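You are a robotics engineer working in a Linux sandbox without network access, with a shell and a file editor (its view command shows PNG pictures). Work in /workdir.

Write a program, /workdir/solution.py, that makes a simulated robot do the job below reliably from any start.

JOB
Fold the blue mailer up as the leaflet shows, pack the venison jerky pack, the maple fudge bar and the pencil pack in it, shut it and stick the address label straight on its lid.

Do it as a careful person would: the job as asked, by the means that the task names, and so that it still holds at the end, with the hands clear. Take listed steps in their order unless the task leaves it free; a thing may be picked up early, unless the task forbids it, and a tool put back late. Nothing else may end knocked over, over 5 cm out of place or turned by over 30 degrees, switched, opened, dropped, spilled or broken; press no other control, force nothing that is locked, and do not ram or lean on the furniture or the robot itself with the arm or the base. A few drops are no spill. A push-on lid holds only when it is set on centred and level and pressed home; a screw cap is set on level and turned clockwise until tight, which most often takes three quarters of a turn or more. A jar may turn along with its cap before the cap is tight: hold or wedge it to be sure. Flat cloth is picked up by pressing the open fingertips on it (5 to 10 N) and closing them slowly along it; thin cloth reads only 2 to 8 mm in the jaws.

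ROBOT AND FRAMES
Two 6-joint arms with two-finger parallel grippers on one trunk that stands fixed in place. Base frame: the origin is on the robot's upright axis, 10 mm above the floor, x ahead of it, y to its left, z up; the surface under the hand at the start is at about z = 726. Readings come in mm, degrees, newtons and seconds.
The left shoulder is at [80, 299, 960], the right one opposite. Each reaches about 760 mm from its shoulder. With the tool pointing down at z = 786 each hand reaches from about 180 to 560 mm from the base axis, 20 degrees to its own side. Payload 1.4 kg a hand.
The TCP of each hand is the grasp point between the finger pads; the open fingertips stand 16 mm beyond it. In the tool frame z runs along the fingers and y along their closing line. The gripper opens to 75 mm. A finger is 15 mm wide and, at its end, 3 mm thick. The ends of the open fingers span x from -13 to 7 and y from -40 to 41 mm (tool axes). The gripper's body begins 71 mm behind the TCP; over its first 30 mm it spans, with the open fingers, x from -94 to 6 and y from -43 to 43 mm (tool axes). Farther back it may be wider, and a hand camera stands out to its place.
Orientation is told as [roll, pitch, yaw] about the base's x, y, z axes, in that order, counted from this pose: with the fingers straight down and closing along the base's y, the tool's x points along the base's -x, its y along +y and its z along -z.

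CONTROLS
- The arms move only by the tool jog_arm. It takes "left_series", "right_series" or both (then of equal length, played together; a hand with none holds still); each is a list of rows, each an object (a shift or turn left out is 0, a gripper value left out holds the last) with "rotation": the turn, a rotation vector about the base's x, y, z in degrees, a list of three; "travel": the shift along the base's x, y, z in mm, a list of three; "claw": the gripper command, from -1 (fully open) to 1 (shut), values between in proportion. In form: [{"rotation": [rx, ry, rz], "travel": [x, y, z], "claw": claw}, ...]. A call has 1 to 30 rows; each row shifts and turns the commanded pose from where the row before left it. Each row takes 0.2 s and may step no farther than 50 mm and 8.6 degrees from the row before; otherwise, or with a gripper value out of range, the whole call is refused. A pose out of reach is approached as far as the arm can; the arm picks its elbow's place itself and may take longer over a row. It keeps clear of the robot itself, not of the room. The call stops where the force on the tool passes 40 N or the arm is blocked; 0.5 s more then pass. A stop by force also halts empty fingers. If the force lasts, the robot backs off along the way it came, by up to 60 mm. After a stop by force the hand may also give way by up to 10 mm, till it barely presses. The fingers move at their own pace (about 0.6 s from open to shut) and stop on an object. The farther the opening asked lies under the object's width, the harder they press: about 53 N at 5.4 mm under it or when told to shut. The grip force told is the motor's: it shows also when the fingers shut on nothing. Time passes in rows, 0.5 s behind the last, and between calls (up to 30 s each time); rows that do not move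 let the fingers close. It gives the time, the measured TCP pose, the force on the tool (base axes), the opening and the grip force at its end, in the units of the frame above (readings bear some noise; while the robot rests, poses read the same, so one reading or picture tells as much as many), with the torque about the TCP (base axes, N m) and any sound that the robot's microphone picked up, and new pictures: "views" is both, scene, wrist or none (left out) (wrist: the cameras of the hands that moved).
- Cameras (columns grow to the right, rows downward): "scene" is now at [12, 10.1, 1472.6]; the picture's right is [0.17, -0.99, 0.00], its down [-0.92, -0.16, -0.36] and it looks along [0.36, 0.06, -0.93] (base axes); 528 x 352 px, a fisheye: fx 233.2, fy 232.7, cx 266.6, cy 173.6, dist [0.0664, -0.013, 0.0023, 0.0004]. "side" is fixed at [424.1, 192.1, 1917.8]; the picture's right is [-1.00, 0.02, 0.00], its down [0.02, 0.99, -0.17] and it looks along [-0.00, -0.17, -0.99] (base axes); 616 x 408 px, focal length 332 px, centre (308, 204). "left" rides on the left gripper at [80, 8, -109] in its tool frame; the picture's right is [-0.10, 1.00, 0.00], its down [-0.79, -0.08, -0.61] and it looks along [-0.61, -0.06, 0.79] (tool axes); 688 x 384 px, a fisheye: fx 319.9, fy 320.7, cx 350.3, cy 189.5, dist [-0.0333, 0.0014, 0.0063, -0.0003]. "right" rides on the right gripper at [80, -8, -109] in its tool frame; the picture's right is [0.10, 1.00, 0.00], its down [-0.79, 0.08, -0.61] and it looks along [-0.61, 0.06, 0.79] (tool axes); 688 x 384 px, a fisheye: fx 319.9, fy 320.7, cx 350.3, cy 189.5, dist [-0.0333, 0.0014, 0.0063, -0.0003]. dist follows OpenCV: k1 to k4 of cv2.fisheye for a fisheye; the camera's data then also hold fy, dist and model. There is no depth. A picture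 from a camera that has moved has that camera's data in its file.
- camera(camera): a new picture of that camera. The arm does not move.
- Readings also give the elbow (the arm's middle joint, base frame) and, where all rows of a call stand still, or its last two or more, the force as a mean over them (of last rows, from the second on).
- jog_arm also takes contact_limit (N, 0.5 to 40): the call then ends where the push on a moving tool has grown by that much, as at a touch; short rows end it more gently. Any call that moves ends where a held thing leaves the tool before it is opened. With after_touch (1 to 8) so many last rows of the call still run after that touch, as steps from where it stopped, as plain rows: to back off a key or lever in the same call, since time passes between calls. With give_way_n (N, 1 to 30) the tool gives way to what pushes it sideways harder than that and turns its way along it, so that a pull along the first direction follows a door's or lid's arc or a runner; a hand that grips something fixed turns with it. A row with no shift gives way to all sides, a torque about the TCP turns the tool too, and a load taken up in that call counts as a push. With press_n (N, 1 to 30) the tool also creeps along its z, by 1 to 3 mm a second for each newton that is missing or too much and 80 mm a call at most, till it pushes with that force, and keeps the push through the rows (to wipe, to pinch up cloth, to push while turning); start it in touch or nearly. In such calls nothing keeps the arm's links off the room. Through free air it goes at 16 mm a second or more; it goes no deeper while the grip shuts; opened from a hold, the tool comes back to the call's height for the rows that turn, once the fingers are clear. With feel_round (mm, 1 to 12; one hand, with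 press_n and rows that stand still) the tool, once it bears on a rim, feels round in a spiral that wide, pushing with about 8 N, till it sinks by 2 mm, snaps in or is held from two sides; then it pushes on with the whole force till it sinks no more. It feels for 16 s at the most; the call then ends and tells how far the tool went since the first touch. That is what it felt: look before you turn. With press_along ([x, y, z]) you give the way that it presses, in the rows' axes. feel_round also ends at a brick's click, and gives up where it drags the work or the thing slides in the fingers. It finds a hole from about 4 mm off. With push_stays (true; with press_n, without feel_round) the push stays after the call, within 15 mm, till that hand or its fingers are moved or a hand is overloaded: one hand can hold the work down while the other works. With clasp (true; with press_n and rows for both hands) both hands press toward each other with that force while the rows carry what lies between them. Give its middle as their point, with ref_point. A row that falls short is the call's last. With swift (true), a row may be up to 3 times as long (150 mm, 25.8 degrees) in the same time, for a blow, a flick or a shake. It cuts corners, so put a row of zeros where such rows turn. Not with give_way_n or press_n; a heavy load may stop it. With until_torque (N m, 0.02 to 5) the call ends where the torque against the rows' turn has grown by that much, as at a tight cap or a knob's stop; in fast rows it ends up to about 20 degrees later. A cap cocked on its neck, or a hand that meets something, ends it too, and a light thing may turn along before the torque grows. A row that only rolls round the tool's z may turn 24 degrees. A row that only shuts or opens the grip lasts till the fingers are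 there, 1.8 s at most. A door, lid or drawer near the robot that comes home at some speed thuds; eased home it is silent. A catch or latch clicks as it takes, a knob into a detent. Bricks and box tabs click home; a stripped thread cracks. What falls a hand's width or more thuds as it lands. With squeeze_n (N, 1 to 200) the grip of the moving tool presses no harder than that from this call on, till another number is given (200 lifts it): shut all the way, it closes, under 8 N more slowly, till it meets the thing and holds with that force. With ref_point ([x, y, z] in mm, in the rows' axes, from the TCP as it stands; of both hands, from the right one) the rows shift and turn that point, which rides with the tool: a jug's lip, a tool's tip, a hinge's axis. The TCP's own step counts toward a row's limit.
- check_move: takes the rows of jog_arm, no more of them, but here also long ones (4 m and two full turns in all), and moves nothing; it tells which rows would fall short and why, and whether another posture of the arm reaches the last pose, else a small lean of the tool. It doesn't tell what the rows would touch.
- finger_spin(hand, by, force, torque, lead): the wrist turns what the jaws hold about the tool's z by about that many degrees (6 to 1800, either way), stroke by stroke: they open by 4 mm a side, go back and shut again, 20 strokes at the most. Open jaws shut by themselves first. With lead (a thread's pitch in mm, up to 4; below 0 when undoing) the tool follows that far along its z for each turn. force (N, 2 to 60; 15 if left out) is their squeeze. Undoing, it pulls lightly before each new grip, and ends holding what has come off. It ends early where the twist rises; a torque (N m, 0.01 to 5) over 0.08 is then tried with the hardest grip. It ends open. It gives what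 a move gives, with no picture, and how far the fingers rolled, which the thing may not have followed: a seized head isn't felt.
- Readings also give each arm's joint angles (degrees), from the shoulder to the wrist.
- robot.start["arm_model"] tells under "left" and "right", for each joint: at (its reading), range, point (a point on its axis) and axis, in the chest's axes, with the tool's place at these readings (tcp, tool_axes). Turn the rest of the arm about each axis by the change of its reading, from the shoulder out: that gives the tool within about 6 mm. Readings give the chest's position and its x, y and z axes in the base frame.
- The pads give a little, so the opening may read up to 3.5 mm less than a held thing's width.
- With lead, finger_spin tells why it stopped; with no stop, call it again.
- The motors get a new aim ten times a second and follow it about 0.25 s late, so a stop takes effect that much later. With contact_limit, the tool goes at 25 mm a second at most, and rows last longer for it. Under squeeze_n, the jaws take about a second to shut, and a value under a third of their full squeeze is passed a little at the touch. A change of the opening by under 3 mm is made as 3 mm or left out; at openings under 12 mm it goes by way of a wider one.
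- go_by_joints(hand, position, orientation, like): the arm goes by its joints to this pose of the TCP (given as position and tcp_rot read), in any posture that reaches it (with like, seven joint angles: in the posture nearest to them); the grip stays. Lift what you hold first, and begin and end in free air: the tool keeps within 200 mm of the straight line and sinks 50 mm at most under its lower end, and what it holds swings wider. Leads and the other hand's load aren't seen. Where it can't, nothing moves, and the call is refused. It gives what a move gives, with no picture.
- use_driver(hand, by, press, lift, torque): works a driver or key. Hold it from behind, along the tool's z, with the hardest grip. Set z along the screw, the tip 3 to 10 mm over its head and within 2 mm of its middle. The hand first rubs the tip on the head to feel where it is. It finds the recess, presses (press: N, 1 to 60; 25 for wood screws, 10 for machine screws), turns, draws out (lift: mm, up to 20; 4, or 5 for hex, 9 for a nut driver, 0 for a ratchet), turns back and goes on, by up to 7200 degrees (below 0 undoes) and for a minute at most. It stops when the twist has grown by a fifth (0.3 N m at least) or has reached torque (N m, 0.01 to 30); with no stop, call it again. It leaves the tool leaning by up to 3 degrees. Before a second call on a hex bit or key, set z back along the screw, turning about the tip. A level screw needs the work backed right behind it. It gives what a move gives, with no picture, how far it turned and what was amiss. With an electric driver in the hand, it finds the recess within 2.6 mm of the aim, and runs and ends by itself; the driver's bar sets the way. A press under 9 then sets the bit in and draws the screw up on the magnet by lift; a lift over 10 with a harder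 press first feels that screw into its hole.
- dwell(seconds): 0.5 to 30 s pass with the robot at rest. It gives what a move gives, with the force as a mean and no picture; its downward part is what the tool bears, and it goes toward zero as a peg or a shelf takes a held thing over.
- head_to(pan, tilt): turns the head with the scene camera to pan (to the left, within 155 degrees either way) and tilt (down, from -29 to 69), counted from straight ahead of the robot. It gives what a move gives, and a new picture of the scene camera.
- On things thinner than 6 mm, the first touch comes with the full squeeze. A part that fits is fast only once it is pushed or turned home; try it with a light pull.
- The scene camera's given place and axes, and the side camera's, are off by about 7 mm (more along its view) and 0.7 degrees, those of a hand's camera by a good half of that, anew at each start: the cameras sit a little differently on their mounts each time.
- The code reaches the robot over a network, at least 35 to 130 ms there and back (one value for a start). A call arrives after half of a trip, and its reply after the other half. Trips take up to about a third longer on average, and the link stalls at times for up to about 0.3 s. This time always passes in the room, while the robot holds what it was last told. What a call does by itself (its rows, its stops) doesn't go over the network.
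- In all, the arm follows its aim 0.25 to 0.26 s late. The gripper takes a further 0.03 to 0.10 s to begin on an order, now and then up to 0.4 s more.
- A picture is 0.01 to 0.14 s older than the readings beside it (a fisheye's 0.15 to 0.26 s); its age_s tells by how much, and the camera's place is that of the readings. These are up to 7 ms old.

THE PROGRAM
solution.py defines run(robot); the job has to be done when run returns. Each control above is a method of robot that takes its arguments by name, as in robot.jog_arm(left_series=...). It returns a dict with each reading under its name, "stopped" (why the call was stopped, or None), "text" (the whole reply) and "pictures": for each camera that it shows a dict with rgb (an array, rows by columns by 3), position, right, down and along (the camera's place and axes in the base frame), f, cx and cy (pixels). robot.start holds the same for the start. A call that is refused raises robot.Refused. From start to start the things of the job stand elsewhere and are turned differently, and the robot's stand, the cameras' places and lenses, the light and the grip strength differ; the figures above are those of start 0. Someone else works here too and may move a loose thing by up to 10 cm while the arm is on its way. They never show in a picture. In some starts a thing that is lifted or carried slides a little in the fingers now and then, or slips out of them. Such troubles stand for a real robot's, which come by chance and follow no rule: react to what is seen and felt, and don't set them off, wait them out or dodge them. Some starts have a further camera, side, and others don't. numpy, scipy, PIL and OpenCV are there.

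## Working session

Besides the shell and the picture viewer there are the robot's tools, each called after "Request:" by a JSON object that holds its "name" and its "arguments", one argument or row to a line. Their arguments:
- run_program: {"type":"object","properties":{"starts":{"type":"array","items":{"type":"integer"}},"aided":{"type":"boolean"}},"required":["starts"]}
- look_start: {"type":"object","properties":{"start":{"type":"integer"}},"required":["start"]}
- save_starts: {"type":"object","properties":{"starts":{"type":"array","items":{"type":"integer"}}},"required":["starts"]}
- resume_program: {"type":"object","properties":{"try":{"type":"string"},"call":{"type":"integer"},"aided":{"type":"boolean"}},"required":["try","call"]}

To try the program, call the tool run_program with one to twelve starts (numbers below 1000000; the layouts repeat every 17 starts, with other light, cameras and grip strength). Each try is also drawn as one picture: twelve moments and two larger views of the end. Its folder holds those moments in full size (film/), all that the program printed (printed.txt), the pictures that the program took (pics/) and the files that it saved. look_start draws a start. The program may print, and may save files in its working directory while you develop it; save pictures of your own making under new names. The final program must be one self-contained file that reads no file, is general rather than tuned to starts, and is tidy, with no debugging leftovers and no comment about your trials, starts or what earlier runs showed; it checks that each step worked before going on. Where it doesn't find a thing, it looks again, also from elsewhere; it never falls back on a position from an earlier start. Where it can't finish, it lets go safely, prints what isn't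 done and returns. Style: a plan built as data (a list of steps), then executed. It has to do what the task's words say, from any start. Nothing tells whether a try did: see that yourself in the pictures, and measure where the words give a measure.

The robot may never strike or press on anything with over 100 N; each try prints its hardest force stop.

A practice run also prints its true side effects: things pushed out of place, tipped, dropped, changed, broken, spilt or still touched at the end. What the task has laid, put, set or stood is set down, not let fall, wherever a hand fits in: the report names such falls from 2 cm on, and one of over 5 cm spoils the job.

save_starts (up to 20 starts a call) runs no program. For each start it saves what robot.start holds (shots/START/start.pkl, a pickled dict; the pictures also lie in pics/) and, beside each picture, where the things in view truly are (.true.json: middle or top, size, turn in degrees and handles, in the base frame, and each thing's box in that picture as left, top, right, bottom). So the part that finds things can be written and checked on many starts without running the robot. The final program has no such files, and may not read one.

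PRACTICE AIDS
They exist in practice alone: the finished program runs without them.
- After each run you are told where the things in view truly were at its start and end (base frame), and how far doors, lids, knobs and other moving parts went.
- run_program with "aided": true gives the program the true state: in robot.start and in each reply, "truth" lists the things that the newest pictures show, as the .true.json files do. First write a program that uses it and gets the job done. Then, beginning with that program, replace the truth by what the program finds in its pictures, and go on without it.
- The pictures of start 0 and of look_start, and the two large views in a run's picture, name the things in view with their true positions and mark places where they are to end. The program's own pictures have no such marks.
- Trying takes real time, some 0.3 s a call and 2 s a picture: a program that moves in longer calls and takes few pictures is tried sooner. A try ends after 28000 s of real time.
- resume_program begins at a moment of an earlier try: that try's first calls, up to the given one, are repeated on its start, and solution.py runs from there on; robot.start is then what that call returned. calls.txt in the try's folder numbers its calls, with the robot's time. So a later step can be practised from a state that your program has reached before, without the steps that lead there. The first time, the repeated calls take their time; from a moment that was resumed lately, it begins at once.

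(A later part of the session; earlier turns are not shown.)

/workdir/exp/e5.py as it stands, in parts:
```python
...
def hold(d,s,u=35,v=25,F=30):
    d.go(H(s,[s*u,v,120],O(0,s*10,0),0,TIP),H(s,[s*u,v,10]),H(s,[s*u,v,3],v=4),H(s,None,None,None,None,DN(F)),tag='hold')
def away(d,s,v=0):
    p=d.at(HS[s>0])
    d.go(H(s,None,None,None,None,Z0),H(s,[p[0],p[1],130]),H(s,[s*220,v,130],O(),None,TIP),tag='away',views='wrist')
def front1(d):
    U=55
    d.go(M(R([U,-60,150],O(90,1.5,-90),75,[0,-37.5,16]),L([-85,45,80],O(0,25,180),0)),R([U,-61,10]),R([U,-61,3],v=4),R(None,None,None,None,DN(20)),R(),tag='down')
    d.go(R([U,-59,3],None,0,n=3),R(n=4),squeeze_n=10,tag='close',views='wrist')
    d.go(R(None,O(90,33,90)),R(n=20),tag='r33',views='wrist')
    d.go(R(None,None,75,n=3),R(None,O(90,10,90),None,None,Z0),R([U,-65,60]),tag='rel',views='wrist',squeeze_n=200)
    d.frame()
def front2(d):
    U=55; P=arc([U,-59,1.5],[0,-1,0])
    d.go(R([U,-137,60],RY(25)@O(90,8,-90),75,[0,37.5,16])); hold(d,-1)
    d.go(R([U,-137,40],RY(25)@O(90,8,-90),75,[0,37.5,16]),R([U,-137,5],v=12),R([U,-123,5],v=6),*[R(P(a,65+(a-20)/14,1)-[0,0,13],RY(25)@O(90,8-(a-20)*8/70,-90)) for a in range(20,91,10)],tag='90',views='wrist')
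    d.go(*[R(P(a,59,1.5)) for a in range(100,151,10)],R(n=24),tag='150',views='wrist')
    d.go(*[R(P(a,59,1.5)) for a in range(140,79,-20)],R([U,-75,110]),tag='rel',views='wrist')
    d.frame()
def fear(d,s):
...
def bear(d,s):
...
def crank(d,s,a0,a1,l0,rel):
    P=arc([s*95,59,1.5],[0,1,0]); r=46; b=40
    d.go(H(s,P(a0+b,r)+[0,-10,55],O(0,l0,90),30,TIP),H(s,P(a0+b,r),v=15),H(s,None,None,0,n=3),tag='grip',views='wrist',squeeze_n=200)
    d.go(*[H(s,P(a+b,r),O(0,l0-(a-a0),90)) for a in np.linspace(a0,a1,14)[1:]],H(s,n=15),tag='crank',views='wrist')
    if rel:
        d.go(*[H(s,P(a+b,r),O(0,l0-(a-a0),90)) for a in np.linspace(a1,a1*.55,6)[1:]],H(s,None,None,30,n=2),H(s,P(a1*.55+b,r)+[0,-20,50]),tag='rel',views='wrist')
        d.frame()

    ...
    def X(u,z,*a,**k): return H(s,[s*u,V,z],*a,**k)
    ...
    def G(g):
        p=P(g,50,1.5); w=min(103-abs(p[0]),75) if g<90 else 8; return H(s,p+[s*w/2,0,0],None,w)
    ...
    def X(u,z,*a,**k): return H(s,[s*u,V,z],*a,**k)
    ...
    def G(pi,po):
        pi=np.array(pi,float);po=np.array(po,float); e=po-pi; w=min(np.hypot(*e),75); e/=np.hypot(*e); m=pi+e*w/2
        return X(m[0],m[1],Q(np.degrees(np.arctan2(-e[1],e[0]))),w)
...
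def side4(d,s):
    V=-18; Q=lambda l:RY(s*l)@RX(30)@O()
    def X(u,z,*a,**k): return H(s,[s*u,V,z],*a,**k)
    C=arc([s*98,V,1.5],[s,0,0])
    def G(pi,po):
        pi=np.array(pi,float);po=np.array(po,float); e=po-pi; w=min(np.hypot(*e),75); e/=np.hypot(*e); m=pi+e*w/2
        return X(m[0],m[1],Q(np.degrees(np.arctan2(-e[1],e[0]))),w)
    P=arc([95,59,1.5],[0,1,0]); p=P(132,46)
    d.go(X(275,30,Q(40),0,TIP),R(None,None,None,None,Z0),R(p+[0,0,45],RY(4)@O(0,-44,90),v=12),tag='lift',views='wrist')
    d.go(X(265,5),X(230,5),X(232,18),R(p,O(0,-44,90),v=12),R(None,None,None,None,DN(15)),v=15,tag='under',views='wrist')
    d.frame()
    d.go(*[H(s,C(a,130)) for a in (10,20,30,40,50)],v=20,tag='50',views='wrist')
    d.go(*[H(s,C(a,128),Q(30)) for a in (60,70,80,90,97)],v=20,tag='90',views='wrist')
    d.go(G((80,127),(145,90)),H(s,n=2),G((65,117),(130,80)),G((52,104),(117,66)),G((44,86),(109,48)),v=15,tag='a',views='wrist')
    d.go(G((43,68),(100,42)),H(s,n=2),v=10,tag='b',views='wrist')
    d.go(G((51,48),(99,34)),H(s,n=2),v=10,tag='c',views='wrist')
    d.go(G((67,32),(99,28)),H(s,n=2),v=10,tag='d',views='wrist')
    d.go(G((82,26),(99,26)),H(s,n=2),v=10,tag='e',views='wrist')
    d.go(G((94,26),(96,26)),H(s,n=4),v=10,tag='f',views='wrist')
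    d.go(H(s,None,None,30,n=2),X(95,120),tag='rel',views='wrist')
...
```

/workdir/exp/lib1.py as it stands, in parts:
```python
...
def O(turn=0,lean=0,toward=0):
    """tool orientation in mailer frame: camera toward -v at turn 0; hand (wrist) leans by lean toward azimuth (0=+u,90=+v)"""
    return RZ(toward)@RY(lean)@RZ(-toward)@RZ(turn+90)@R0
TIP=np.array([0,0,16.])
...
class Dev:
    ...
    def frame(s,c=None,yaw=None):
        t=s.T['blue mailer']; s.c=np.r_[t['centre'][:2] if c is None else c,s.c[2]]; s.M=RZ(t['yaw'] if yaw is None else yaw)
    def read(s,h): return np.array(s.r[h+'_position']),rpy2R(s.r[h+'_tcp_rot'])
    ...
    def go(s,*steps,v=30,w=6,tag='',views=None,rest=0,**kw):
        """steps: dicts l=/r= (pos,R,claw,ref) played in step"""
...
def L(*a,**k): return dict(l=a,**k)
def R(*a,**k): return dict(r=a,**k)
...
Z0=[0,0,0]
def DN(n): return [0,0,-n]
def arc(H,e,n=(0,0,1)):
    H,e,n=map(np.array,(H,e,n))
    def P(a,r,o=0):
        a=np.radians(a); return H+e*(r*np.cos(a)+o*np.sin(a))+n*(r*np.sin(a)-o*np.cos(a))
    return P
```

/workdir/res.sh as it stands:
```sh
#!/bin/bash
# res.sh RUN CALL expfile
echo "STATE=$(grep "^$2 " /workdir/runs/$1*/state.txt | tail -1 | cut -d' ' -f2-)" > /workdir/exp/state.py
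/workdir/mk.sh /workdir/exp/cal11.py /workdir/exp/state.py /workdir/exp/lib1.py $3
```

Request:
{"name": "resume_program", "arguments": {
  "try": "024_start11",
  "call": 58,
  "aided": true
}}

```text
start 11: the program ran to its end; ended at 219 s after 8 calls; force stops 1, the hardest at 45 N; side effects: camp box right back ear is still touched; camp box left side is still touched; camp box left inner is still touched; picture: runs/033_start11/film.png
truly, at the start (base frame, mm): blue mailer middle [352.0, -4.0, 727.0], turned -89.0 degrees; venison jerky pack middle [437.0, 415.0, 738.0], turned -109.0 degrees; blue mailer inside top [356.0, -4.0, 729.0], turned -89.0 degrees; maple fudge bar middle [512.0, 386.0, 738.0], turned -111.0 degrees; pencil pack middle [586.0, 357.0, 738.0], turned -113.0 degrees; address label middle [381.0, -385.0, 801.0], turned -88.0 degrees; blue mailer front wall middle [256.0, -6.0, 727.0], turned to 0.0 degrees (shut 90.0, open 0.0); blue mailer right front ear middle [260.0, -127.0, 727.0], turned to -0.0 degrees (shut 90.0, open 0.0); blue mailer left front ear middle [255.0, 116.0, 727.0], turned to -0.0 degrees (shut 90.0, open 0.0); blue mailer right outer wall middle [354.0, -139.0, 727.0], turned to -0.0 degrees (shut 90.0, open 0.0); blue mailer left outer wall middle [349.0, 131.0, 727.0], turned to -0.0 degrees (shut 90.0, open 0.0); blue mailer right wall top middle [355.0, -179.0, 727.0], turned to 0.0 degrees (shut 90.0, open 0.0); blue mailer back wall middle [447.0, -2.0, 727.0], turned to -0.0 degrees (shut 90.0, open 0.0); blue mailer right back ear middle [448.0, -123.0, 727.0], turned to 0.0 degrees (shut 90.0, open 0.0); blue mailer left wall top middle [348.0, 171.0, 727.0], turned to 0.0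 degrees (shut 90.0, open 0.0); blue mailer right inner wall middle [356.0, -218.0, 727.0], turned to 0.0 degrees (shut 90.0, open 0.0)
truly, at the end (base frame, mm): blue mailer middle [373.0, -31.0, 727.0], turned -90.0 degrees; venison jerky pack middle [437.0, 415.0, 738.0], turned -109.0 degrees; blue mailer inside top [377.0, -31.0, 729.0], turned -90.0 degrees; maple fudge bar middle [512.0, 386.0, 738.0], turned -111.0 degrees; pencil pack middle [586.0, 357.0, 738.0], turned -113.0 degrees; address label middle [381.0, -385.0, 801.0], turned -88.0 degrees; blue mailer right back ear middle [404.0, -123.0, 763.0], turned to 95.5 degrees (shut 90.0, open 0.0); blue mailer left inner wall middle [373.0, 34.0, 796.0], turned to 71.7 degrees (shut 90.0, open 0.0); blue mailer left wall top middle [373.0, 70.0, 803.0], turned to 38.0 degrees (shut 90.0, open 0.0); blue mailer left front ear middle [334.0, 52.0, 765.0], turned to 117.3 degrees (shut 90.0, open 0.0); blue mailer left outer wall middle [373.0, 70.0, 764.0], turned to 86.0 degrees (shut 90.0, open 0.0); blue mailer right front ear middle [335.0, -129.0, 765.0], turned to 82.5 degrees (shut 90.0, open 0.0); blue mailer left back ear middle [405.0, 64.0, 762.0], turned to 89.3 degrees (shut 90.0, open 0.0); blue mailer right outer wall middle [372.0, -166.0, 728.0], turned to -0.0 degrees (shut 90.0, open 0.0); blue mailer right wall top middle [372.0, -206.0, 728.0], turned to 0.0 degrees (shut 90.0, open 0.0); blue mailer front wall middle [310.0, -31.0, 763.0], turned to 83.5 degrees (shut 90.0, open 0.0)
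truly, parts that move: blue mailer front wall turns from 90 (shut) to 0 (open) degrees: 0 at the start, 0 to 83.5 on the way, 83.5 at the end; blue mailer right front ear turns from 90 (shut) to 0 (open) degrees: -0 at the start, -0 to 82.6 on the way, 82.5 at the end; blue mailer left front ear turns from 90 (shut) to 0 (open) degrees: -0 at the start, -0 to 122.3 on the way, 117.3 at the end; blue mailer right outer wall turns from 90 (shut) to 0 (open) degrees: -0 at the start, -0 to 3.4 on the way, -0 at the end; blue mailer left outer wall turns from 90 (shut) to 0 (open) degrees: -0 at the start, -0 to 86 on the way, 86 at the end; blue mailer right wall top turns from 90 (shut) to 0 (open) degrees: 0 at the start, 0 to 0 on the way, 0 at the end; blue mailer back wall turns from 90 (shut) to 0 (open) degrees: -0 at the start, -0 to 92.3 on the way, 92.3 at the end; blue mailer right back ear turns from 90 (shut) to 0 (open) degrees: 0 at the start, 0 to 95.8 on the way, 95.5 at the end
```

```bash
cd /workdir && cat runs/033*/log.txt; python3 show.py 033 4 0.6 lift:l under:l 50:l 90:l a:l c:l f:l rel:l
```

```text
59 t206 lift l at [-275.5  -19.5   29.5] err [-0.5 -1.5 -0.5] F [-0.1 -0.6  1.1] g 0.0
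59 t206 lift r at [98.5 26.7 78.8] err [ 3.5 -1.6 -1.9] F [-0.2 -0.2 -2.3] g 2.1
     blue m[368.0, -10.0, 754.0] y-91.0 t21 rbe=88 row=3 bw=71
60 t209 under l at [-235.5  -18.6   13.7] err [-3.5 -0.6 -4.3] F [-1.  -0.7 -2.1] g 0.0
60 t209 under r at [96.7 31.8 37.8] err [1.7 3.6 2.1] F [ 2.9 -5.5 26.2] g 2.1
     blue m[369.0, -17.0, 727.0] y-92.0 t0 rbe=90 liw=5 row=0 lwt=6 bw=92 low=7
61 t211 50 l at [-183.2  -20.3   98.6] err [-1.7 -2.3 -2.5] F [-1.5 -0.6 -4.3] g 0.0
     blue m[372.0, -18.0, 727.0] y-93.0 t0 liw=10 lwt=11 low=42 lfe=83
62 t214 90 l at [-132.1  -21.8  106.2] err [-49.7  -3.8 -22.4] F [-26.3  -6.3  11.9] g 0.0
     blue m[373.0, -37.0, 727.0] y-91.0 t0 rbe=92 liw=28 lwt=16
63 t216 a l at [-76.2 -16.1  68.3] err [0.2 1.9 1.3] F [-1.8 -1.9  3.9] g 74.7
     blue m[372.0, -30.0, 727.0] y-91.0 t0 rbe=94 liw=24 lwt=81 lfe=96 low=67 lbe=89
64 t218 b l at [-66.5 -15.2  60.6] err [5.  2.8 5.6] F [-6.5 -5.7 13.1] g 63.0
     blue m[371.0, -29.0, 727.0] y-91.0 t0 liw=42 lwt=62 lfe=122 low=82
65 t219 c l at [-61.4 -13.6  59.3] err [13.6  4.4 18.3] F [-0.8  0.8  1.3] g 69.3
    !! ['stopped in row 3 (left hand): the force on the tool passed its limit at 45 N (the readings are from after the stop); the commanded pose is now the mea']
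     blue m[374.0, -31.0, 728.0] y-90.0 t1 rbe=96 liw=64 lwt=46 lfe=110 low=81 fw=82
    !! ['']
     blue m[373.0, -31.0, 728.0] y-90.0 t0 liw=71 lwt=39 lfe=113 low=84
```

View /workdir/v/a.png

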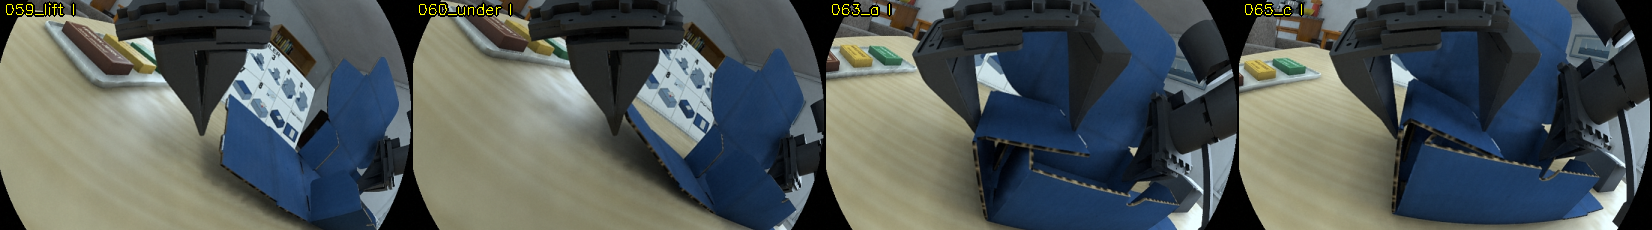

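```bash
cd /workdir && python3 show.py 033 3 0.9 61:l 62:l 63:l
```

```text
(no output)
```

View /workdir/v/a.png

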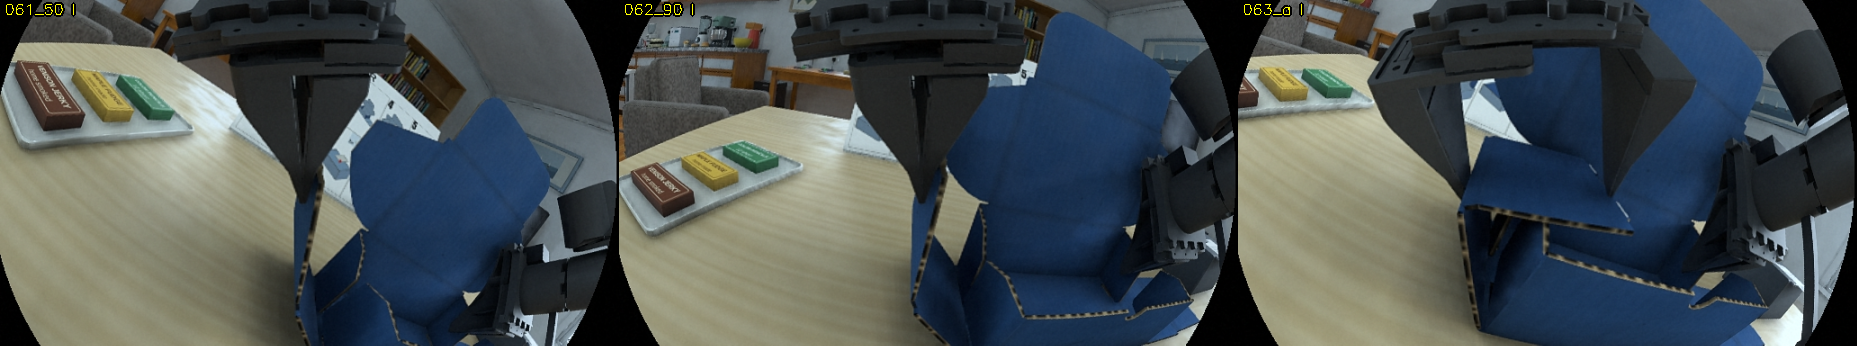

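```bash
cd /workdir && python3 - <<'E'
s=open('exp/e5.py').read()
s=s.replace("R(p,O(0,-44,90),v=12),R(None,None,None,None,DN(15))","R(P(124,46),O(0,-36,90),v=12),R(None,None,None,None,DN(8))")
s=s.replace("    d.go(X(275,30,Q(40),0,TIP),R(None","    if 0: d.go(X(275,30,Q(40),0,TIP),R(None").replace("    d.frame()\n    side4","    side4")
s=s.replace("tag='50'","tag='a50'").replace("tag='90'","tag='a90'")
open('exp/e5.py','w').write(s)
E
./res.sh 033 59 exp/e5.py; python3 dry.py 11
```

```text
60 under r l 0 [-92, 25, -69]; r rlw 0 [-92, 1, -69]
61 a50 r l 0 [-92, 25, -69]; r rlw 0 [-92, 1, -69]
62 a90 r l 0 [-92, 25, -69]; r rlw 0 [-92, 1, -69]
63 a r l 0 [-92, 25, -69]; r rlw 0 [-92, 1, -69]
64 b r l 0 [-92, 25, -69]; r rlw 0 [-92, 1, -69]
65 c l lfe 8 [6, 25, -14]; r l 0 [-92, 25, -69]; r rlw 0 [-92, 1, -69]
66 d l lfe 3 [6, 16, -14]; r l 0 [-92, 25, -69]; r rlw 0 [-92, 1, -69]
67 e l lfe 0 [6, 8, -14]; r l 0 [-92, 25, -69]; r rlw 0 [-92, 1, -69]
68 f l lfe 0 [-18, 1, -14]; r l 0 [-92, 25, -69]; r rlw 0 [-92, 1, -69]
69 rel r l 0 [-92, 25, -69]; r rlw 0 [-92, 1, -69]
```

Request:
{"name": "resume_program", "arguments": {
  "try": "033_start11",
  "call": 59,
  "aided": true
}}

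```text
start 11: the program ran to its end; ended at 228 s after 12 calls; force stops 0; side effects: camp box right back ear is still touched; picture: runs/034_start11/film.png
truly, at the start (base frame, mm): blue mailer middle [352.0, -4.0, 727.0], turned -89.0 degrees; venison jerky pack middle [437.0, 415.0, 738.0], turned -109.0 degrees; blue mailer inside top [356.0, -4.0, 729.0], turned -89.0 degrees; maple fudge bar middle [512.0, 386.0, 738.0], turned -111.0 degrees; pencil pack middle [586.0, 357.0, 738.0], turned -113.0 degrees; address label middle [381.0, -385.0, 801.0], turned -88.0 degrees; blue mailer front wall middle [256.0, -6.0, 727.0], turned to 0.0 degrees (shut 90.0, open 0.0); blue mailer right front ear middle [260.0, -127.0, 727.0], turned to -0.0 degrees (shut 90.0, open 0.0); blue mailer left front ear middle [255.0, 116.0, 727.0], turned to -0.0 degrees (shut 90.0, open 0.0); blue mailer right outer wall middle [354.0, -139.0, 727.0], turned to -0.0 degrees (shut 90.0, open 0.0); blue mailer left outer wall middle [349.0, 131.0, 727.0], turned to -0.0 degrees (shut 90.0, open 0.0); blue mailer right wall top middle [355.0, -179.0, 727.0], turned to 0.0 degrees (shut 90.0, open 0.0); blue mailer back wall middle [447.0, -2.0, 727.0], turned to -0.0 degrees (shut 90.0, open 0.0); blue mailer right back ear middle [448.0, -123.0, 727.0], turned to 0.0 degrees (shut 90.0, open 0.0); blue mailer left wall top middle [348.0, 171.0, 727.0], turned to 0.0 degrees (shut 90.0, open 0.0); blue mailer right inner wall middle [356.0, -218.0, 727.0], turned to 0.0 degrees (shut 90.0, open 0.0)
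truly, at the end (base frame, mm): blue mailer middle [373.0, -17.0, 727.0], turned -92.0 degrees; venison jerky pack middle [437.0, 415.0, 738.0], turned -109.0 degrees; blue mailer inside top [377.0, -17.0, 729.0], turned -92.0 degrees; maple fudge bar middle [512.0, 386.0, 738.0], turned -111.0 degrees; pencil pack middle [586.0, 357.0, 738.0], turned -113.0 degrees; address label middle [381.0, -385.0, 801.0], turned -88.0 degrees; blue mailer right back ear middle [406.0, -113.0, 765.0], turned to 91.0 degrees (shut 90.0, open 0.0); blue mailer left inner wall middle [376.0, 94.0, 806.0], turned to 70.1 degrees (shut 90.0, open 0.0); blue mailer right front ear middle [330.0, -115.0, 767.0], turned to 82.5 degrees (shut 90.0, open 0.0); blue mailer right outer wall middle [369.0, -152.0, 727.0], turned to 0.4 degrees (shut 90.0, open 0.0); blue mailer left front ear middle [335.0, 82.0, 767.0], turned to 83.0 degrees (shut 90.0, open 0.0); blue mailer left wall top middle [376.0, 127.0, 788.0], turned to 34.6 degrees (shut 90.0, open 0.0); blue mailer right lid wing middle [441.0, -134.0, 857.0], turned to 0.1 degrees (shut 90.0, open 0.0); blue mailer right wall top middle [368.0, -192.0, 727.0], turned to 0.0 degrees (shut 90.0, open 0.0); blue mailer left lid wing middle [447.0, 95.0, 858.0], turned to 0.1 degrees (shut 90.0, open 0.0); blue mailer back wall middle [435.0, -19.0, 764.0], turned to 84.7 degrees (shut 90.0, open 0.0)
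truly, parts that move: blue mailer front wall turns from 90 (shut) to 0 (open) degrees: 0 at the start, 0 to 78.5 on the way, 78.3 at the end; blue mailer right front ear turns from 90 (shut) to 0 (open) degrees: -0 at the start, -0 to 82.6 on the way, 82.5 at the end; blue mailer left front ear turns from 90 (shut) to 0 (open) degrees: -0 at the start, -0 to 98.6 on the way, 83 at the end; blue mailer right outer wall turns from 90 (shut) to 0 (open) degrees: -0 at the start, -0 to 3.4 on the way, 0.4 at the end; blue mailer left outer wall turns from 90 (shut) to 0 (open) degrees: -0 at the start, -0 to 90.6 on the way, 90.4 at the end; blue mailer right wall top turns from 90 (shut) to 0 (open) degrees: 0 at the start, 0 to 0 on the way, 0 at the end; blue mailer back wall turns from 90 (shut) to 0 (open) degrees: -0 at the start, -0 to 92.3 on the way, 84.7 at the end; blue mailer right back ear turns from 90 (shut) to 0 (open) degrees: 0 at the start, 0 to 91.9 on the way, 91 at the end
```

```bash
cd /workdir && cat runs/034*/log.txt; python3 show.py 034 4 0.6 under:l a50:l a90:l a:l c:l e:l f:l rel:l
```

```text
60 t208 under l at [-235.3  -18.9   13.7] err [-3.3 -0.9 -4.3] F [-2.3 -1.5 -1.1] g 0.0
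60 t208 under r at [97.8 36.2 40.8] err [2.8 2.9 1.1] F [ 4.  -4.2 10.2] g 2.1
     blue m[370.0, -17.0, 727.0] y-91.0 t0 rbe=90 liw=5 row=0 lwt=6 bw=84 low=7 fw=78
61 t211 a50 l at [-182.8  -20.2   99.2] err [-1.2 -2.2 -1.9] F [-1.  -0.5 -2.8] g 0.0
     blue m[373.0, -19.0, 727.0] y-92.0 t0 liw=10 lwt=12 low=41 lfe=83
62 t213 a90 l at [-84.4 -19.9 126.2] err [-2.  -1.9 -2.4] F [-2.7 -2.3  0.3] g 0.0
     liw=9 lwt=11 lfe=90
63 t216 a l at [-76.7 -17.8  68.1] err [-0.3  0.2  1.1] F [-1.   0.4  3.5] g 75.0
     blue m[372.0, -20.0, 727.0] y-92.0 t0 lwt=64 liw=20 lfe=96 low=90 lbe=91
64 t217 b l at [-69.9 -15.9  57.1] err [1.6 2.1 2.1] F [-3.9 -2.9  2.5] g 63.0
     lwt=68 liw=34 lfe=99 lbe=94
65 t219 c l at [-73.2 -15.1  44. ] err [1.8 2.9 3. ] F [-3.7 -2.4  4.5] g 50.1
     blue m[372.0, -20.0, 727.0] y-91.0 t0 lfe=96 liw=67 lwt=61 lbe=94
66 t220 d l at [-81.1 -13.4  35.8] err [1.9 4.6 5.8] F [-1.7 -1.3  2.2] g 31.2
    !! ['stopped in row 4 (left hand): the held thing left the tool; the commanded pose is now the measured one']
     blue m[372.0, -21.0, 727.0] y-91.0 t0 rbe=92 lfe=92 liw=100 low=90 lwt=53 lbe=90
67 t222 d l at [-82.6 -13.4  32.8] err [0.4 4.6 2.8] F [-1.3  0.1  6.7] g 30.9
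     lfe=89 liw=102 low=89
68 t223 e l at [-88.7 -12.4  31. ] err [1.8 5.6 5. ] F [-1.  -0.8  2.7] g 18.0
    !! ['stopped in row 3 (left hand): the held thing left the tool; the commanded pose is now the measured one']
     blue m[372.0, -20.0, 727.0] y-91.0 t0 liw=121 low=90 lwt=47
69 t225 e l at [-88.8 -12.8  30. ] err [1.7 5.2 4. ] F [-0.1 -0.   9.1] g 18.0
70 t226 f l at [-93.5 -12.2  29.2] err [1.5 5.8 3.2] F [-0.1  0.2  2.4] g 8.4
     liw=123 lwt=57
71 t228 rel l at [-94.3 -19.5 117.6] err [ 0.7 -1.5 -2.4] F [ 0.3  1.  -2.8] g 30.3
     blue m[373.0, -17.0, 727.0] y-92.0 t0 rbe=91 liw=70 lfe=83 lwt=35
```

```bash
cd /workdir && for r in 020 021 022 023 024; do echo "== $r"; sed -n '/^def main/,$p' runs/${r}_start11/solution.py; head -1 runs/${r}_start11/log.txt; done; cat runs/02[0-3]*/log.txt | cut -c1-150 | head -120
```

```text
== 020
def main(d):
    front2(d)
    fear(d,1)
    away(d,-1); hold(d,1,75,30)
    fear(d,-1)
6 t30 hold l at [-87.6  39.    1.6] err [-2.6 -1.  -1.4] F [-0.2  0.2 18.3] g 0.0
== 021
def main(d):
    front2(d)
    if d.T['blue mailer front wall']['now']<70: return
    d.go(L(None,None,None,None,Z0),L([-35,25,30])); hold(d,-1,60); fear(d,1)
    away(d,-1); hold(d,1,60,25)
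    fear(d,-1)
6 t29  r at [  55.6 -136.7   59.2] err [ 0.6  0.3 -0.8] F [-2.   2.1 -0.6] g 75.0
== 022
def main(d):
    away(d,-1); away(d,1); bear(d,1); away(d,1); bear(d,-1)
    crank(d,-1,0,60,5,1)
    crank(d,-1,d.T['blue mailer back wall']['now'],92,12,0)
    d.cam('side')
26 t102 away l at [-220.9    0.8  129.8] err [-0.9  0.8 -0.2] F [0.8 3.9 0.3] g 19.5
== 023
def main(d):
    away(d,-1); away(d,1); bear(d,1); away(d,1); bear(d,-1)
    crank(d,-1,0,60,5,1)
    crank(d,-1,d.T['blue mailer back wall']['now'],92,12,0)
    d.cam('side')
26 t102 away l at [-220.9    0.9  129.7] err [-0.9  0.9 -0.3] F [1.5 4.4 0.2] g 19.5
== 024
def main(d):
    d.c=np.array([364,-9,d.c[2]]); d.M=RZ(-90)
    P=arc([95,59,1.5],[0,1,0]); r=46; b=40
    d.go(R(P(100,r)+[0,-20,55],O(0,-12,90),30,TIP),R(P(100,r),v=15),R(None,None,0,n=3),tag='grip',views='wrist',squeeze_n=200)
    d.go(L(None,None,30,n=2),L([-95,20,100]),L([-200,0,120],O()),tag='leave')
    d.go(*[R(P(a+b,r),O(0,-12-(a-60),90)) for a in np.linspace(60,92,7)[1:]],R(None,None,None,None,DN(15)),tag='crank',views='wrist')
    d.frame(); side1(d,-1); side2(d,-1)
    d.go(R(None,None,None,None,Z0),R(None,None,30,n=3),R([95,0,100]),R([200,-30,120],O()),tag='leave',views='wrist')
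56 t196 grip r at [95.6 52.6 47.1] err [0.6 1.6 0.3] F [ 1.3 -3.7  1.1] g 2.1
6 t30 hold l at [-87.6  39.    1.6] err [-2.6 -1.  -1.4] F [-0.2  0.2 18.3] g 0.0
7 t34 90 r at [ 55.5 -58.6  58.8] err [ 0.5  1.4 -0.7] F [ 3.  -3.5 -0.1] g 75.0
     blue m[366.0, -6.0, 727.0] y-86.0 t0 fw=14
8 t41 150 r at [56.2 -8.5 31.8] err [ 1.2  0.2 -0.5] F [ 1.2 -3.   0.6] g 75.0
9 t42 rel r at [ 55.2 -73.6 109.5] err [ 0.2  1.4 -0.5] F [ 0.   0.7 -1.6] g 75.0
11 t50 ear r at [128.7 -59.1  45.9] err [-1.3 -0.1  0.9] F [0.  0.3 2.4] g 39.9
12 t52 grip r at [128.2 -51.2  45.5] err [-1.   0.5  0.5] F [-1.6  1.1 -0.9] g 18.9
13 t57 144 r at [ 66.7 -38.5  43.8] err [-0.  -0.1 -1.2] F [ 0.5 -0.9 -0.8] g 0.0
15 t66 rel r at [ 94.  -23.  108.6] err [-1.   1.  -1.4] F [ 0.3  0.2 -2.1] g 20.1
16 t69 away l at [-218.5    0.8  130.4] err [1.5 0.8 0.4] F [-0.4 -2.  -1.2] g 0.0
17 t72 hold r at [76.9 30.1  0.9] err [ 1.9  0.1 -2.1] F [-0.6  0.7 15.8] g 0.0
18 t76 ear l at [-130.3  -58.8   45.1] err [-0.3  0.2  0.1] F [-0.3  0.3  0.9] g 39.9
19 t78 grip l at [-129.4  -50.6   44.8] err [-0.1  1.1 -0.2] F [0.9 0.9 1.1] g 13.2
20 t83 144 l at [-67.2 -37.8  44.9] err [-0.5  0.6 -0.1] F [-1.7  0.1  2. ] g 0.0
22 t92 rel l at [-97.3 -24.5 107.2] err [-2.3 -0.5 -2.8] F [ 1.1  2.9 -0.9] g 20.1
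6 t29  r at [  55.6 -136.7   59.2] err [ 0.6  0.3 -0.8] F [-2.   2.1 -0.6] g 75.0
7 t32 hold l at [-35.4  25.1   1.3] err [-0.4  0.1 -1.7] F [-0.7  1.5 22.6] g 0.0
8 t36 90 r at [ 57.5 -80.1  61.2] err [  2.5 -20.1   2.7] F [ 2.2 -7.6  3.7] g 75.0
     fw=73
9 t43 150 r at [ 55.2 -23.1  37.4] err [  0.2 -14.5   5.1] F [ 1.8 -4.3  7.1] g 75.0
     fw=137 rfe=-4 lfe=-4
10 t44 rel r at [ 55.6 -74.8 108.5] err [ 0.6  0.2 -1.5] F [ 0.6 -0.  -2.8] g 75.0
     fw=79 rfe=-1 lfe=-1
11 t46  l at [-33.8  24.5  27.5] err [ 1.2 -0.5 -2.5] F [-0.4 -1.  -2.4] g 0.0
12 t49 hold l at [-62.2  24.2   1.7] err [-2.2 -0.8 -1.3] F [ 0.8  1.  20.3] g 0.0
14 t57 ear r at [130.7 -59.9  45.8] err [ 0.7 -0.9  0.8] F [-0.8  0.5  0.5] g 39.9
15 t59 grip r at [130.1 -54.8  45.8] err [ 0.8 -3.   0.8] F [-1.1 -1.2  1.2] g 16.2
     rfe=9 fw=82
16 t64 144 r at [ 64.2 -37.7  45.3] err [-2.5  0.8  0.3] F [-3.2  3.8  4.7] g 2.7
     blue m[361.0, -3.0, 727.0] y-89.0 t0 rfe=142 fw=90
18 t73 rel r at [ 94.5 -25.  108.1] err [-0.5 -1.  -1.9] F [-0.1  1.1 -1.7] g 19.5
     rfe=83 fw=79
19 t77 away l at [-220.7   -1.1  130.6] err [-0.7 -1.1  0.6] F [0.4 3.8 0.1] g 0.0
20 t80 hold r at [61.3 24.6  0.9] err [ 1.3 -0.4 -2.1] F [ 1.  -0.7 18.9] g 0.0
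21 t84 ear l at [-130.4  -58.4   45.6] err [-0.4  0.6  0.6] F [-0.8 -0.1  2.8] g 39.9
22 t86 grip l at [-130.4  -54.1   44.3] err [-1.1 -2.4 -0.7] F [-1.7 -3.6  1.7] g 16.2
     lfe=8 fw=84
23 t91 144 l at [-67.7 -38.4  45. ] err [-1.   0.1 -0. ] F [-2.9 -2.6  1.9] g 2.7
     blue m[362.0, -3.0, 727.0] y-89.0 t0 lfe=142 fw=90
25 t100 rel l at [-96.3 -23.9 108.7] err [-1.3  0.1 -1.3] F [ 0.9 -0.2 -2.1] g 19.5
     lfe=83 fw=79
26 t102 away l at [-220.9    0.8  129.8] err [-0.9  0.8 -0.2] F [0.8 3.9 0.3] g 19.5
27 t105 away r at [219.4   1.6 128.8] err [-0.6  1.6 -1.2] F [ 0.6 -2.1 -1.1] g 0.0
28 t109 down r at [88.1 85.2  0.1] err [ 2.1  0.2 -2.9] F [-0.9  0.6 13.7] g 70.2
29 t115 close r at [83.8 84.6  0.2] err [ 0.3 -0.4 -2.8] F [ 1.9 -1.2 14.2] g 62.4
   margin right 0.2710962249042552 [ 32.7  81.6  27.4  87.7 115.   35.4]
   margin right -99 [ 34.1  92.6   6.8 101.4 118.7  38.5]
   margin right -99 [ 34.1  92.6   6.8 101.4 118.7  38.5]
   margin right -99 [ 34.1  92.6   6.8 101.4 118.7  38.5]
   margin right -99 [ 34.1  92.6   6.8 101.4 118.7  38.5]
   margin right -99 [ 34.1  92.6   6.8 101.4 118.7  38.5]
   margin right -99 [ 34.1  92.6   6.8 101.4 118.7  38.5]
   margin right -99 [ 34.1  92.6   6.8 101.4 118.7  38.5]
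   margin right -99 [ 34.1  92.6   6.8 101.4 118.7  38.5]
   margin right -99 [ 34.1  92.6   6.8 101.4 118.7  38.5]
   margin right -99 [ 34.1  92.6   6.8 101.4 118.7  38.5]
   margin right -99 [ 34.1  92.6   6.8 101.4 118.7  38.5]
   margin right -99 [ 34.1  92.6   6.8 101.4 118.7  38.5]
   margin right -99 [ 34.1  92.6   6.8 101.4 118.7  38.5]
   margin right -99 [ 34.1  92.6   6.8 101.4 118.7  38.5]
   margin right -99 [ 34.1  92.6   6.8 101.4 118.7  38.5]
   margin right -99 [ 34.1  92.6   6.8 101.4 118.7  38.5]
   margin right -99 [ 34.1  92.6   6.8 101.4 118.7  38.5]
   margin right -99 [ 34.1  92.6   6.8 101.4 118.7  38.5]
   margin right -99 [ 34.1  92.6   6.8 101.4 118.7  38.5]
30 t117 pinch r at [78.  89.  -5.8] err [-5.5  4.  -8.8] F [-2.4  2.4 10.2] g 37.8
    !! ['right hand out of reach, approached as far as the arm can: row 7 (row 7: joint 4 at its end (1 is at the shoulder); short by 4.0 mm and 3.0 d
     blue m[363.0, -3.0, 727.0] y-89.0 t0
    !! ['']
26 t102 away l at [-220.9    0.9  129.7] err [-0.9  0.9 -0.3] F [1.5 4.4 0.2] g 19.5
27 t106 away r at [219.7   0.8 129.2] err [-0.3  0.8 -0.8] F [ 0.3 -2.5 -0.1] g 0.0
28 t110 down r at [87.9 85.4  3.4] err [1.9 0.4 0.9] F [-3.7 -0.2 25.1] g 69.6
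   lean 3.0 share -0.67
29 t111 lvl r at [87.  85.3  3.5] err [1.  0.3 1. ] F [-0.6  0.6 24. ] g 69.6
   lean 2.1 share 0.18
30 t112 lvl r at [87.  85.3  3.5] err [1.  0.3 1. ] F [-0.2 -0.6 23.6] g 69.6
   lean 1.8 share 0.11
31 t113 lvl r at [85.5 84.2  3.3] err [-0.5 -0.8  0.8] F [ 0.4  0.5 22.1] g 70.2
   lean 1.4 share 0.97
32 t114 lvl r at [86.4 85.4  3.6] err [0.4 0.4 1.1] F [ 1.3 -0.7 22.7] g 70.2
   lean 1.7 share 0.74
33 t116 close r at [84.8 85.   3.8] err [ 0.8 -0.   1.3] F [ 0.5 -1.4 23.4] g 63.0
     blue m[362.0, -5.0, 727.0] y-89.0 t0
34 t121 pinch r at [ 72.9  86.2 -10.5] err [-11.1   1.2 -13. ] F [-1.5 -3.5  8.8] g 0.0
     blue m[363.0, -8.0, 727.0] y-89.0 t0 rbe=15
35 t124 rel r at [90.7 84.9 38.7] err [ 0.7 -0.1 -1.3] F [-1.6  2.7 -2.2] g 75.0
     blue m[362.0, -4.0, 727.0] y-89.0 t0
36 t126  r at [155.9  85.7  41.4] err [-0.1  0.7  1.4] F [0.  0.6 0.1] g 60.0
37 t130 hold l at [-50.9  81.9   5. ] err [-0.9  1.9  2. ] F [-3.   0.5 24.7] g 0.0
38 t133 90 r at [102.4  86.4  44.9] err [6.4 1.4 0.6] F [ 4.3 -5.   0.6] g 60.0
     rbe=81
39 t140 150 r at [60.1 86.  25.7] err [2.3 1.  2.7] F [ 3.3 -4.9  0.9] g 60.0
     rbe=145
40 t142 rel r at [111.4  85.  107.2] err [ 1.4  0.  -2.8] F [ 0.1  0.4 -1. ] g 60.0
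     rbe=84
41 t145 away l at [-219.2   -0.4  129. ] err [ 0.8 -0.4 -1. ] F [ 0.2  1.  -0.2] g 0.0
42 t148 away r at [218.6  -0.3 129.2] err [-1.4 -0.3 -0.8] F [-1.5  5.2 -1.1] g 60.0
43 t151 down l at [-87.7  84.6   3.4] err [-1.7 -0.4  0.9] F [ 0.4 -0.7 25.7] g 69.9
   lean 3.0 share 0.03
44 t152 lvl l at [-86.6  84.6   3.5] err [-0.6 -0.4  1. ] F [-1.8 -0.5 25.3] g 69.9
   lean 2.5 share 0.78
45 t154 close l at [-84.7  83.6   3.5] err [-0.7 -1.4  1. ] F [-0.4 -1.3 25.2] g 62.4
     blue m[362.0, -3.0, 727.0] y-89.0 t0
46 t160 pinch l at [-87.6  83.2   2.7] err [-3.6 -1.8  0.2] F [ 3.5  2.8 17.5] g 51.0
     blue m[362.0, -6.0, 727.0] y-89.0 t0 lbe=39
47 t162 rel l at [-90.9  84.7  38.1] err [-0.9 -0.3 -1.9] F [ 0.7  2.1 -2.2] g 75.0
     blue m[362.0, -7.0, 727.0] y-90.0 t0 lbe=13
48 t164  l at [-156.9   84.    41. ] err [-0.9 -1.   1. ] F [-0.8 -3.6  1. ] g 60.0
49 t168 hold r at [50.3 81.3  4. ] err [0.3 1.3 1. ] F [ 0.8  1.2 20.6] g 0.0
50 t171 90 l at [-102.9   85.4   45.8] err [-6.9  0.4  1.4] F [-4.1 -5.   0.3] g 60.0
     lbe=81
51 t178 150 l at [-61.   85.5  23.9] err [-3.2  0.5  0.9] F [-3.5 -4.9  1.4] g 60.0
     lbe=149
52 t180 rel l at [-112.1   83.7  107.8] err [-2.1 -1.3 -2.2] F [-2.2 -3.9 -1.8] g 60.0
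     lbe=86
53 t183 away r at [219.1   0.7 129.2] err [-0.9  0.7 -0.8] F [ 0.2  4.  -0.8] g 0.0
54 t186 grip l at [-95.1  92.6  31.9] err [-0.1 -1.6  0.8] F [-2.7 -5.9  0.1] g 2.1
     blue m[362.0, -8.0, 727.0] y-90.0 t0 lbe=91
55 t192 crank l at [-93.2  50.3  46.6] err [ 1.8 -0.7 -0.2] F [-0.4 -0.3  4. ] g 2.1
     blue m[364.0, -9.0, 727.0] y-90.0 t0 bw=60
```

```bash
cd /workdir && python3 - <<'E'
s=open('exp/e5.py').read()
i=s.index('def main')
s=s[:i].replace("if 0: d.go(X(275","d.go(X(275")
s=s.replace("    d.go(G((80,127)","    d.go(R(P(132,46),O(0,-44,90),None,None,DN(15)))\n    d.go(G((80,127)")
s=s.replace("O(0,-36,90)","O(0,-38,90)").replace("P(124,46)","P(126,46)")
s+='''def front3(d):
    U=55; P=arc([U,-59,1.5],[0,-1,0]); F=lambda a,n:n*np.array([0,np.sin(np.radians(a)),np.cos(np.radians(a))])
    d.go(*[R(P(a,59,1.5),None,None,None,F(a,7)) for a in list(range(90,161,10))+[163]],R(n=24),tag='a150',views='wrist')
    d.go(*[R(P(a,59,1.5),None,None,None,Z0) for a in range(150,79,-20)],R([U,-75,110]),tag='rel',views='wrist')
    d.frame()
def main(d):
    front3(d)
    d.go(L(None,None,None,None,Z0),L([-35,25,30])); hold(d,-1,60); fear(d,1)
    away(d,-1); hold(d,1,60,25); fear(d,-1)
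    away(d,-1); away(d,1); bear(d,1); away(d,1); bear(d,-1)
    crank(d,-1,0,60,5,0); d.frame()
    P=arc([95,59,1.5],[0,1,0]); r=46; b=40
    d.go(R(P(100,r)+[0,-20,55],O(0,-12,90),30,TIP),R(P(100,r),v=15),R(None,None,0,n=3),tag='grip',views='wrist',squeeze_n=200)
    d.go(L(None,None,30,n=2),L([-95,20,100]),L([-200,0,120],O()),tag='leave')
    d.go(*[R(P(a+b,r),O(0,-12-(a-60),90)) for a in np.linspace(60,92,7)[1:]],R(None,None,None,None,DN(15)),tag='crank',views='wrist')
    d.frame(); side4(d,-1)
'''
open('exp/e5.py','w').write(s)
E
./res.sh 021 8 exp/e5.py; python3 dry.py 11 | grep -E "margin|arms|body|table"
```

```text
10 a150 arms  24 
11 rel arms  28 
12  arms  44 
13 hold arms  41 
17 144 arms  31 
19 rel arms  33 
24 144 arms  31 
26 rel arms  31 
42 150 arms  17 
43 rel arms  23 
59 150 arms  17 
60 rel arms  23 
65 leave l body 5 [-8, 36, -240]
67 lift l body 5 [98, 22, -140]
68 under l body 5 [98, 22, -140]
69 a50 l body 6 [98, 22, -140]
70 a90 l body 7 [98, 22, -140]
71  l body 9 [98, 22, -140]
72 a l body 8 [98, 22, -140]
73 b l body 9 [98, 22, -140]
74 c l body 9 [98, 22, -140]
```

Request:
{"name": "resume_program", "arguments": {
  "try": "021_start11",
  "call": 8,
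  "aided": true
}}

```text
start 11: the program ran to its end; ended at 229 s after 64 calls; force stops 0; side effects: camp box right back ear is still touched; picture: runs/035_start11/film.png
truly, at the start (base frame, mm): blue mailer middle [352.0, -4.0, 727.0], turned -89.0 degrees; venison jerky pack middle [437.0, 415.0, 738.0], turned -109.0 degrees; blue mailer inside top [356.0, -4.0, 729.0], turned -89.0 degrees; maple fudge bar middle [512.0, 386.0, 738.0], turned -111.0 degrees; pencil pack middle [586.0, 357.0, 738.0], turned -113.0 degrees; address label middle [381.0, -385.0, 801.0], turned -88.0 degrees; blue mailer front wall middle [256.0, -6.0, 727.0], turned to 0.0 degrees (shut 90.0, open 0.0); blue mailer right front ear middle [260.0, -127.0, 727.0], turned to -0.0 degrees (shut 90.0, open 0.0); blue mailer left front ear middle [255.0, 116.0, 727.0], turned to -0.0 degrees (shut 90.0, open 0.0); blue mailer right outer wall middle [354.0, -139.0, 727.0], turned to -0.0 degrees (shut 90.0, open 0.0); blue mailer left outer wall middle [349.0, 131.0, 727.0], turned to -0.0 degrees (shut 90.0, open 0.0); blue mailer right wall top middle [355.0, -179.0, 727.0], turned to 0.0 degrees (shut 90.0, open 0.0); blue mailer back wall middle [447.0, -2.0, 727.0], turned to -0.0 degrees (shut 90.0, open 0.0); blue mailer right back ear middle [448.0, -123.0, 727.0], turned to 0.0 degrees (shut 90.0, open 0.0); blue mailer left wall top middle [348.0, 171.0, 727.0], turned to 0.0 degrees (shut 90.0, open 0.0); blue mailer right inner wall middle [356.0, -218.0, 727.0], turned to 0.0 degrees (shut 90.0, open 0.0)
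truly, at the end (base frame, mm): blue mailer middle [372.0, -11.0, 728.0], turned -89.0 degrees; venison jerky pack middle [437.0, 415.0, 738.0], turned -109.0 degrees; blue mailer inside top [376.0, -11.0, 730.0], turned -89.0 degrees; maple fudge bar middle [512.0, 386.0, 738.0], turned -111.0 degrees; pencil pack middle [586.0, 357.0, 738.0], turned -113.0 degrees; address label middle [381.0, -385.0, 801.0], turned -88.0 degrees; blue mailer right back ear middle [405.0, -106.0, 762.0], turned to 90.1 degrees (shut 90.0, open 0.0); blue mailer left inner wall middle [369.0, 101.0, 810.0], turned to 75.5 degrees (shut 90.0, open 0.0); blue mailer right outer wall middle [374.0, -146.0, 727.0], turned to 0.7 degrees (shut 90.0, open 0.0); blue mailer left lid wing middle [428.0, 103.0, 860.0], turned to -1.4 degrees (shut 90.0, open 0.0); blue mailer left wall top middle [369.0, 133.0, 790.0], turned to 26.0 degrees (shut 90.0, open 0.0); blue mailer right wall top middle [375.0, -186.0, 727.0], turned to 0.0 degrees (shut 90.0, open 0.0); blue mailer right lid wing middle [432.0, -126.0, 857.0], turned to 0.1 degrees (shut 90.0, open 0.0); blue mailer right front ear middle [296.0, -131.0, 759.0], turned to -31.4 degrees (shut 90.0, open 0.0); blue mailer back wall middle [430.0, -10.0, 765.0], turned to 91.1 degrees (shut 90.0, open 0.0); blue mailer left outer wall middle [369.0, 110.0, 758.0], turned to 51.3 degrees (shut 90.0, open 0.0)
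truly, parts that move: blue mailer front wall turns from 90 (shut) to 0 (open) degrees: 0 at the start, 0 to 159.8 on the way, 82.9 at the end; blue mailer right front ear turns from 90 (shut) to 0 (open) degrees: -0 at the start, -73 to -0 on the way, -31.4 at the end; blue mailer left front ear turns from 90 (shut) to 0 (open) degrees: -0 at the start, -73 to -0 on the way, -63.5 at the end; blue mailer right outer wall turns from 90 (shut) to 0 (open) degrees: -0 at the start, -0 to 0.7 on the way, 0.7 at the end; blue mailer left outer wall turns from 90 (shut) to 0 (open) degrees: -0 at the start, -0 to 90.5 on the way, 51.3 at the end; blue mailer right wall top turns from 90 (shut) to 0 (open) degrees: 0 at the start, 0 to 0 on the way, 0 at the end; blue mailer back wall turns from 90 (shut) to 0 (open) degrees: -0 at the start, -0.1 to 92.3 on the way, 91.1 at the end; blue mailer right back ear turns from 90 (shut) to 0 (open) degrees: 0 at the start, 0 to 145.2 on the way, 90.1 at the end
```

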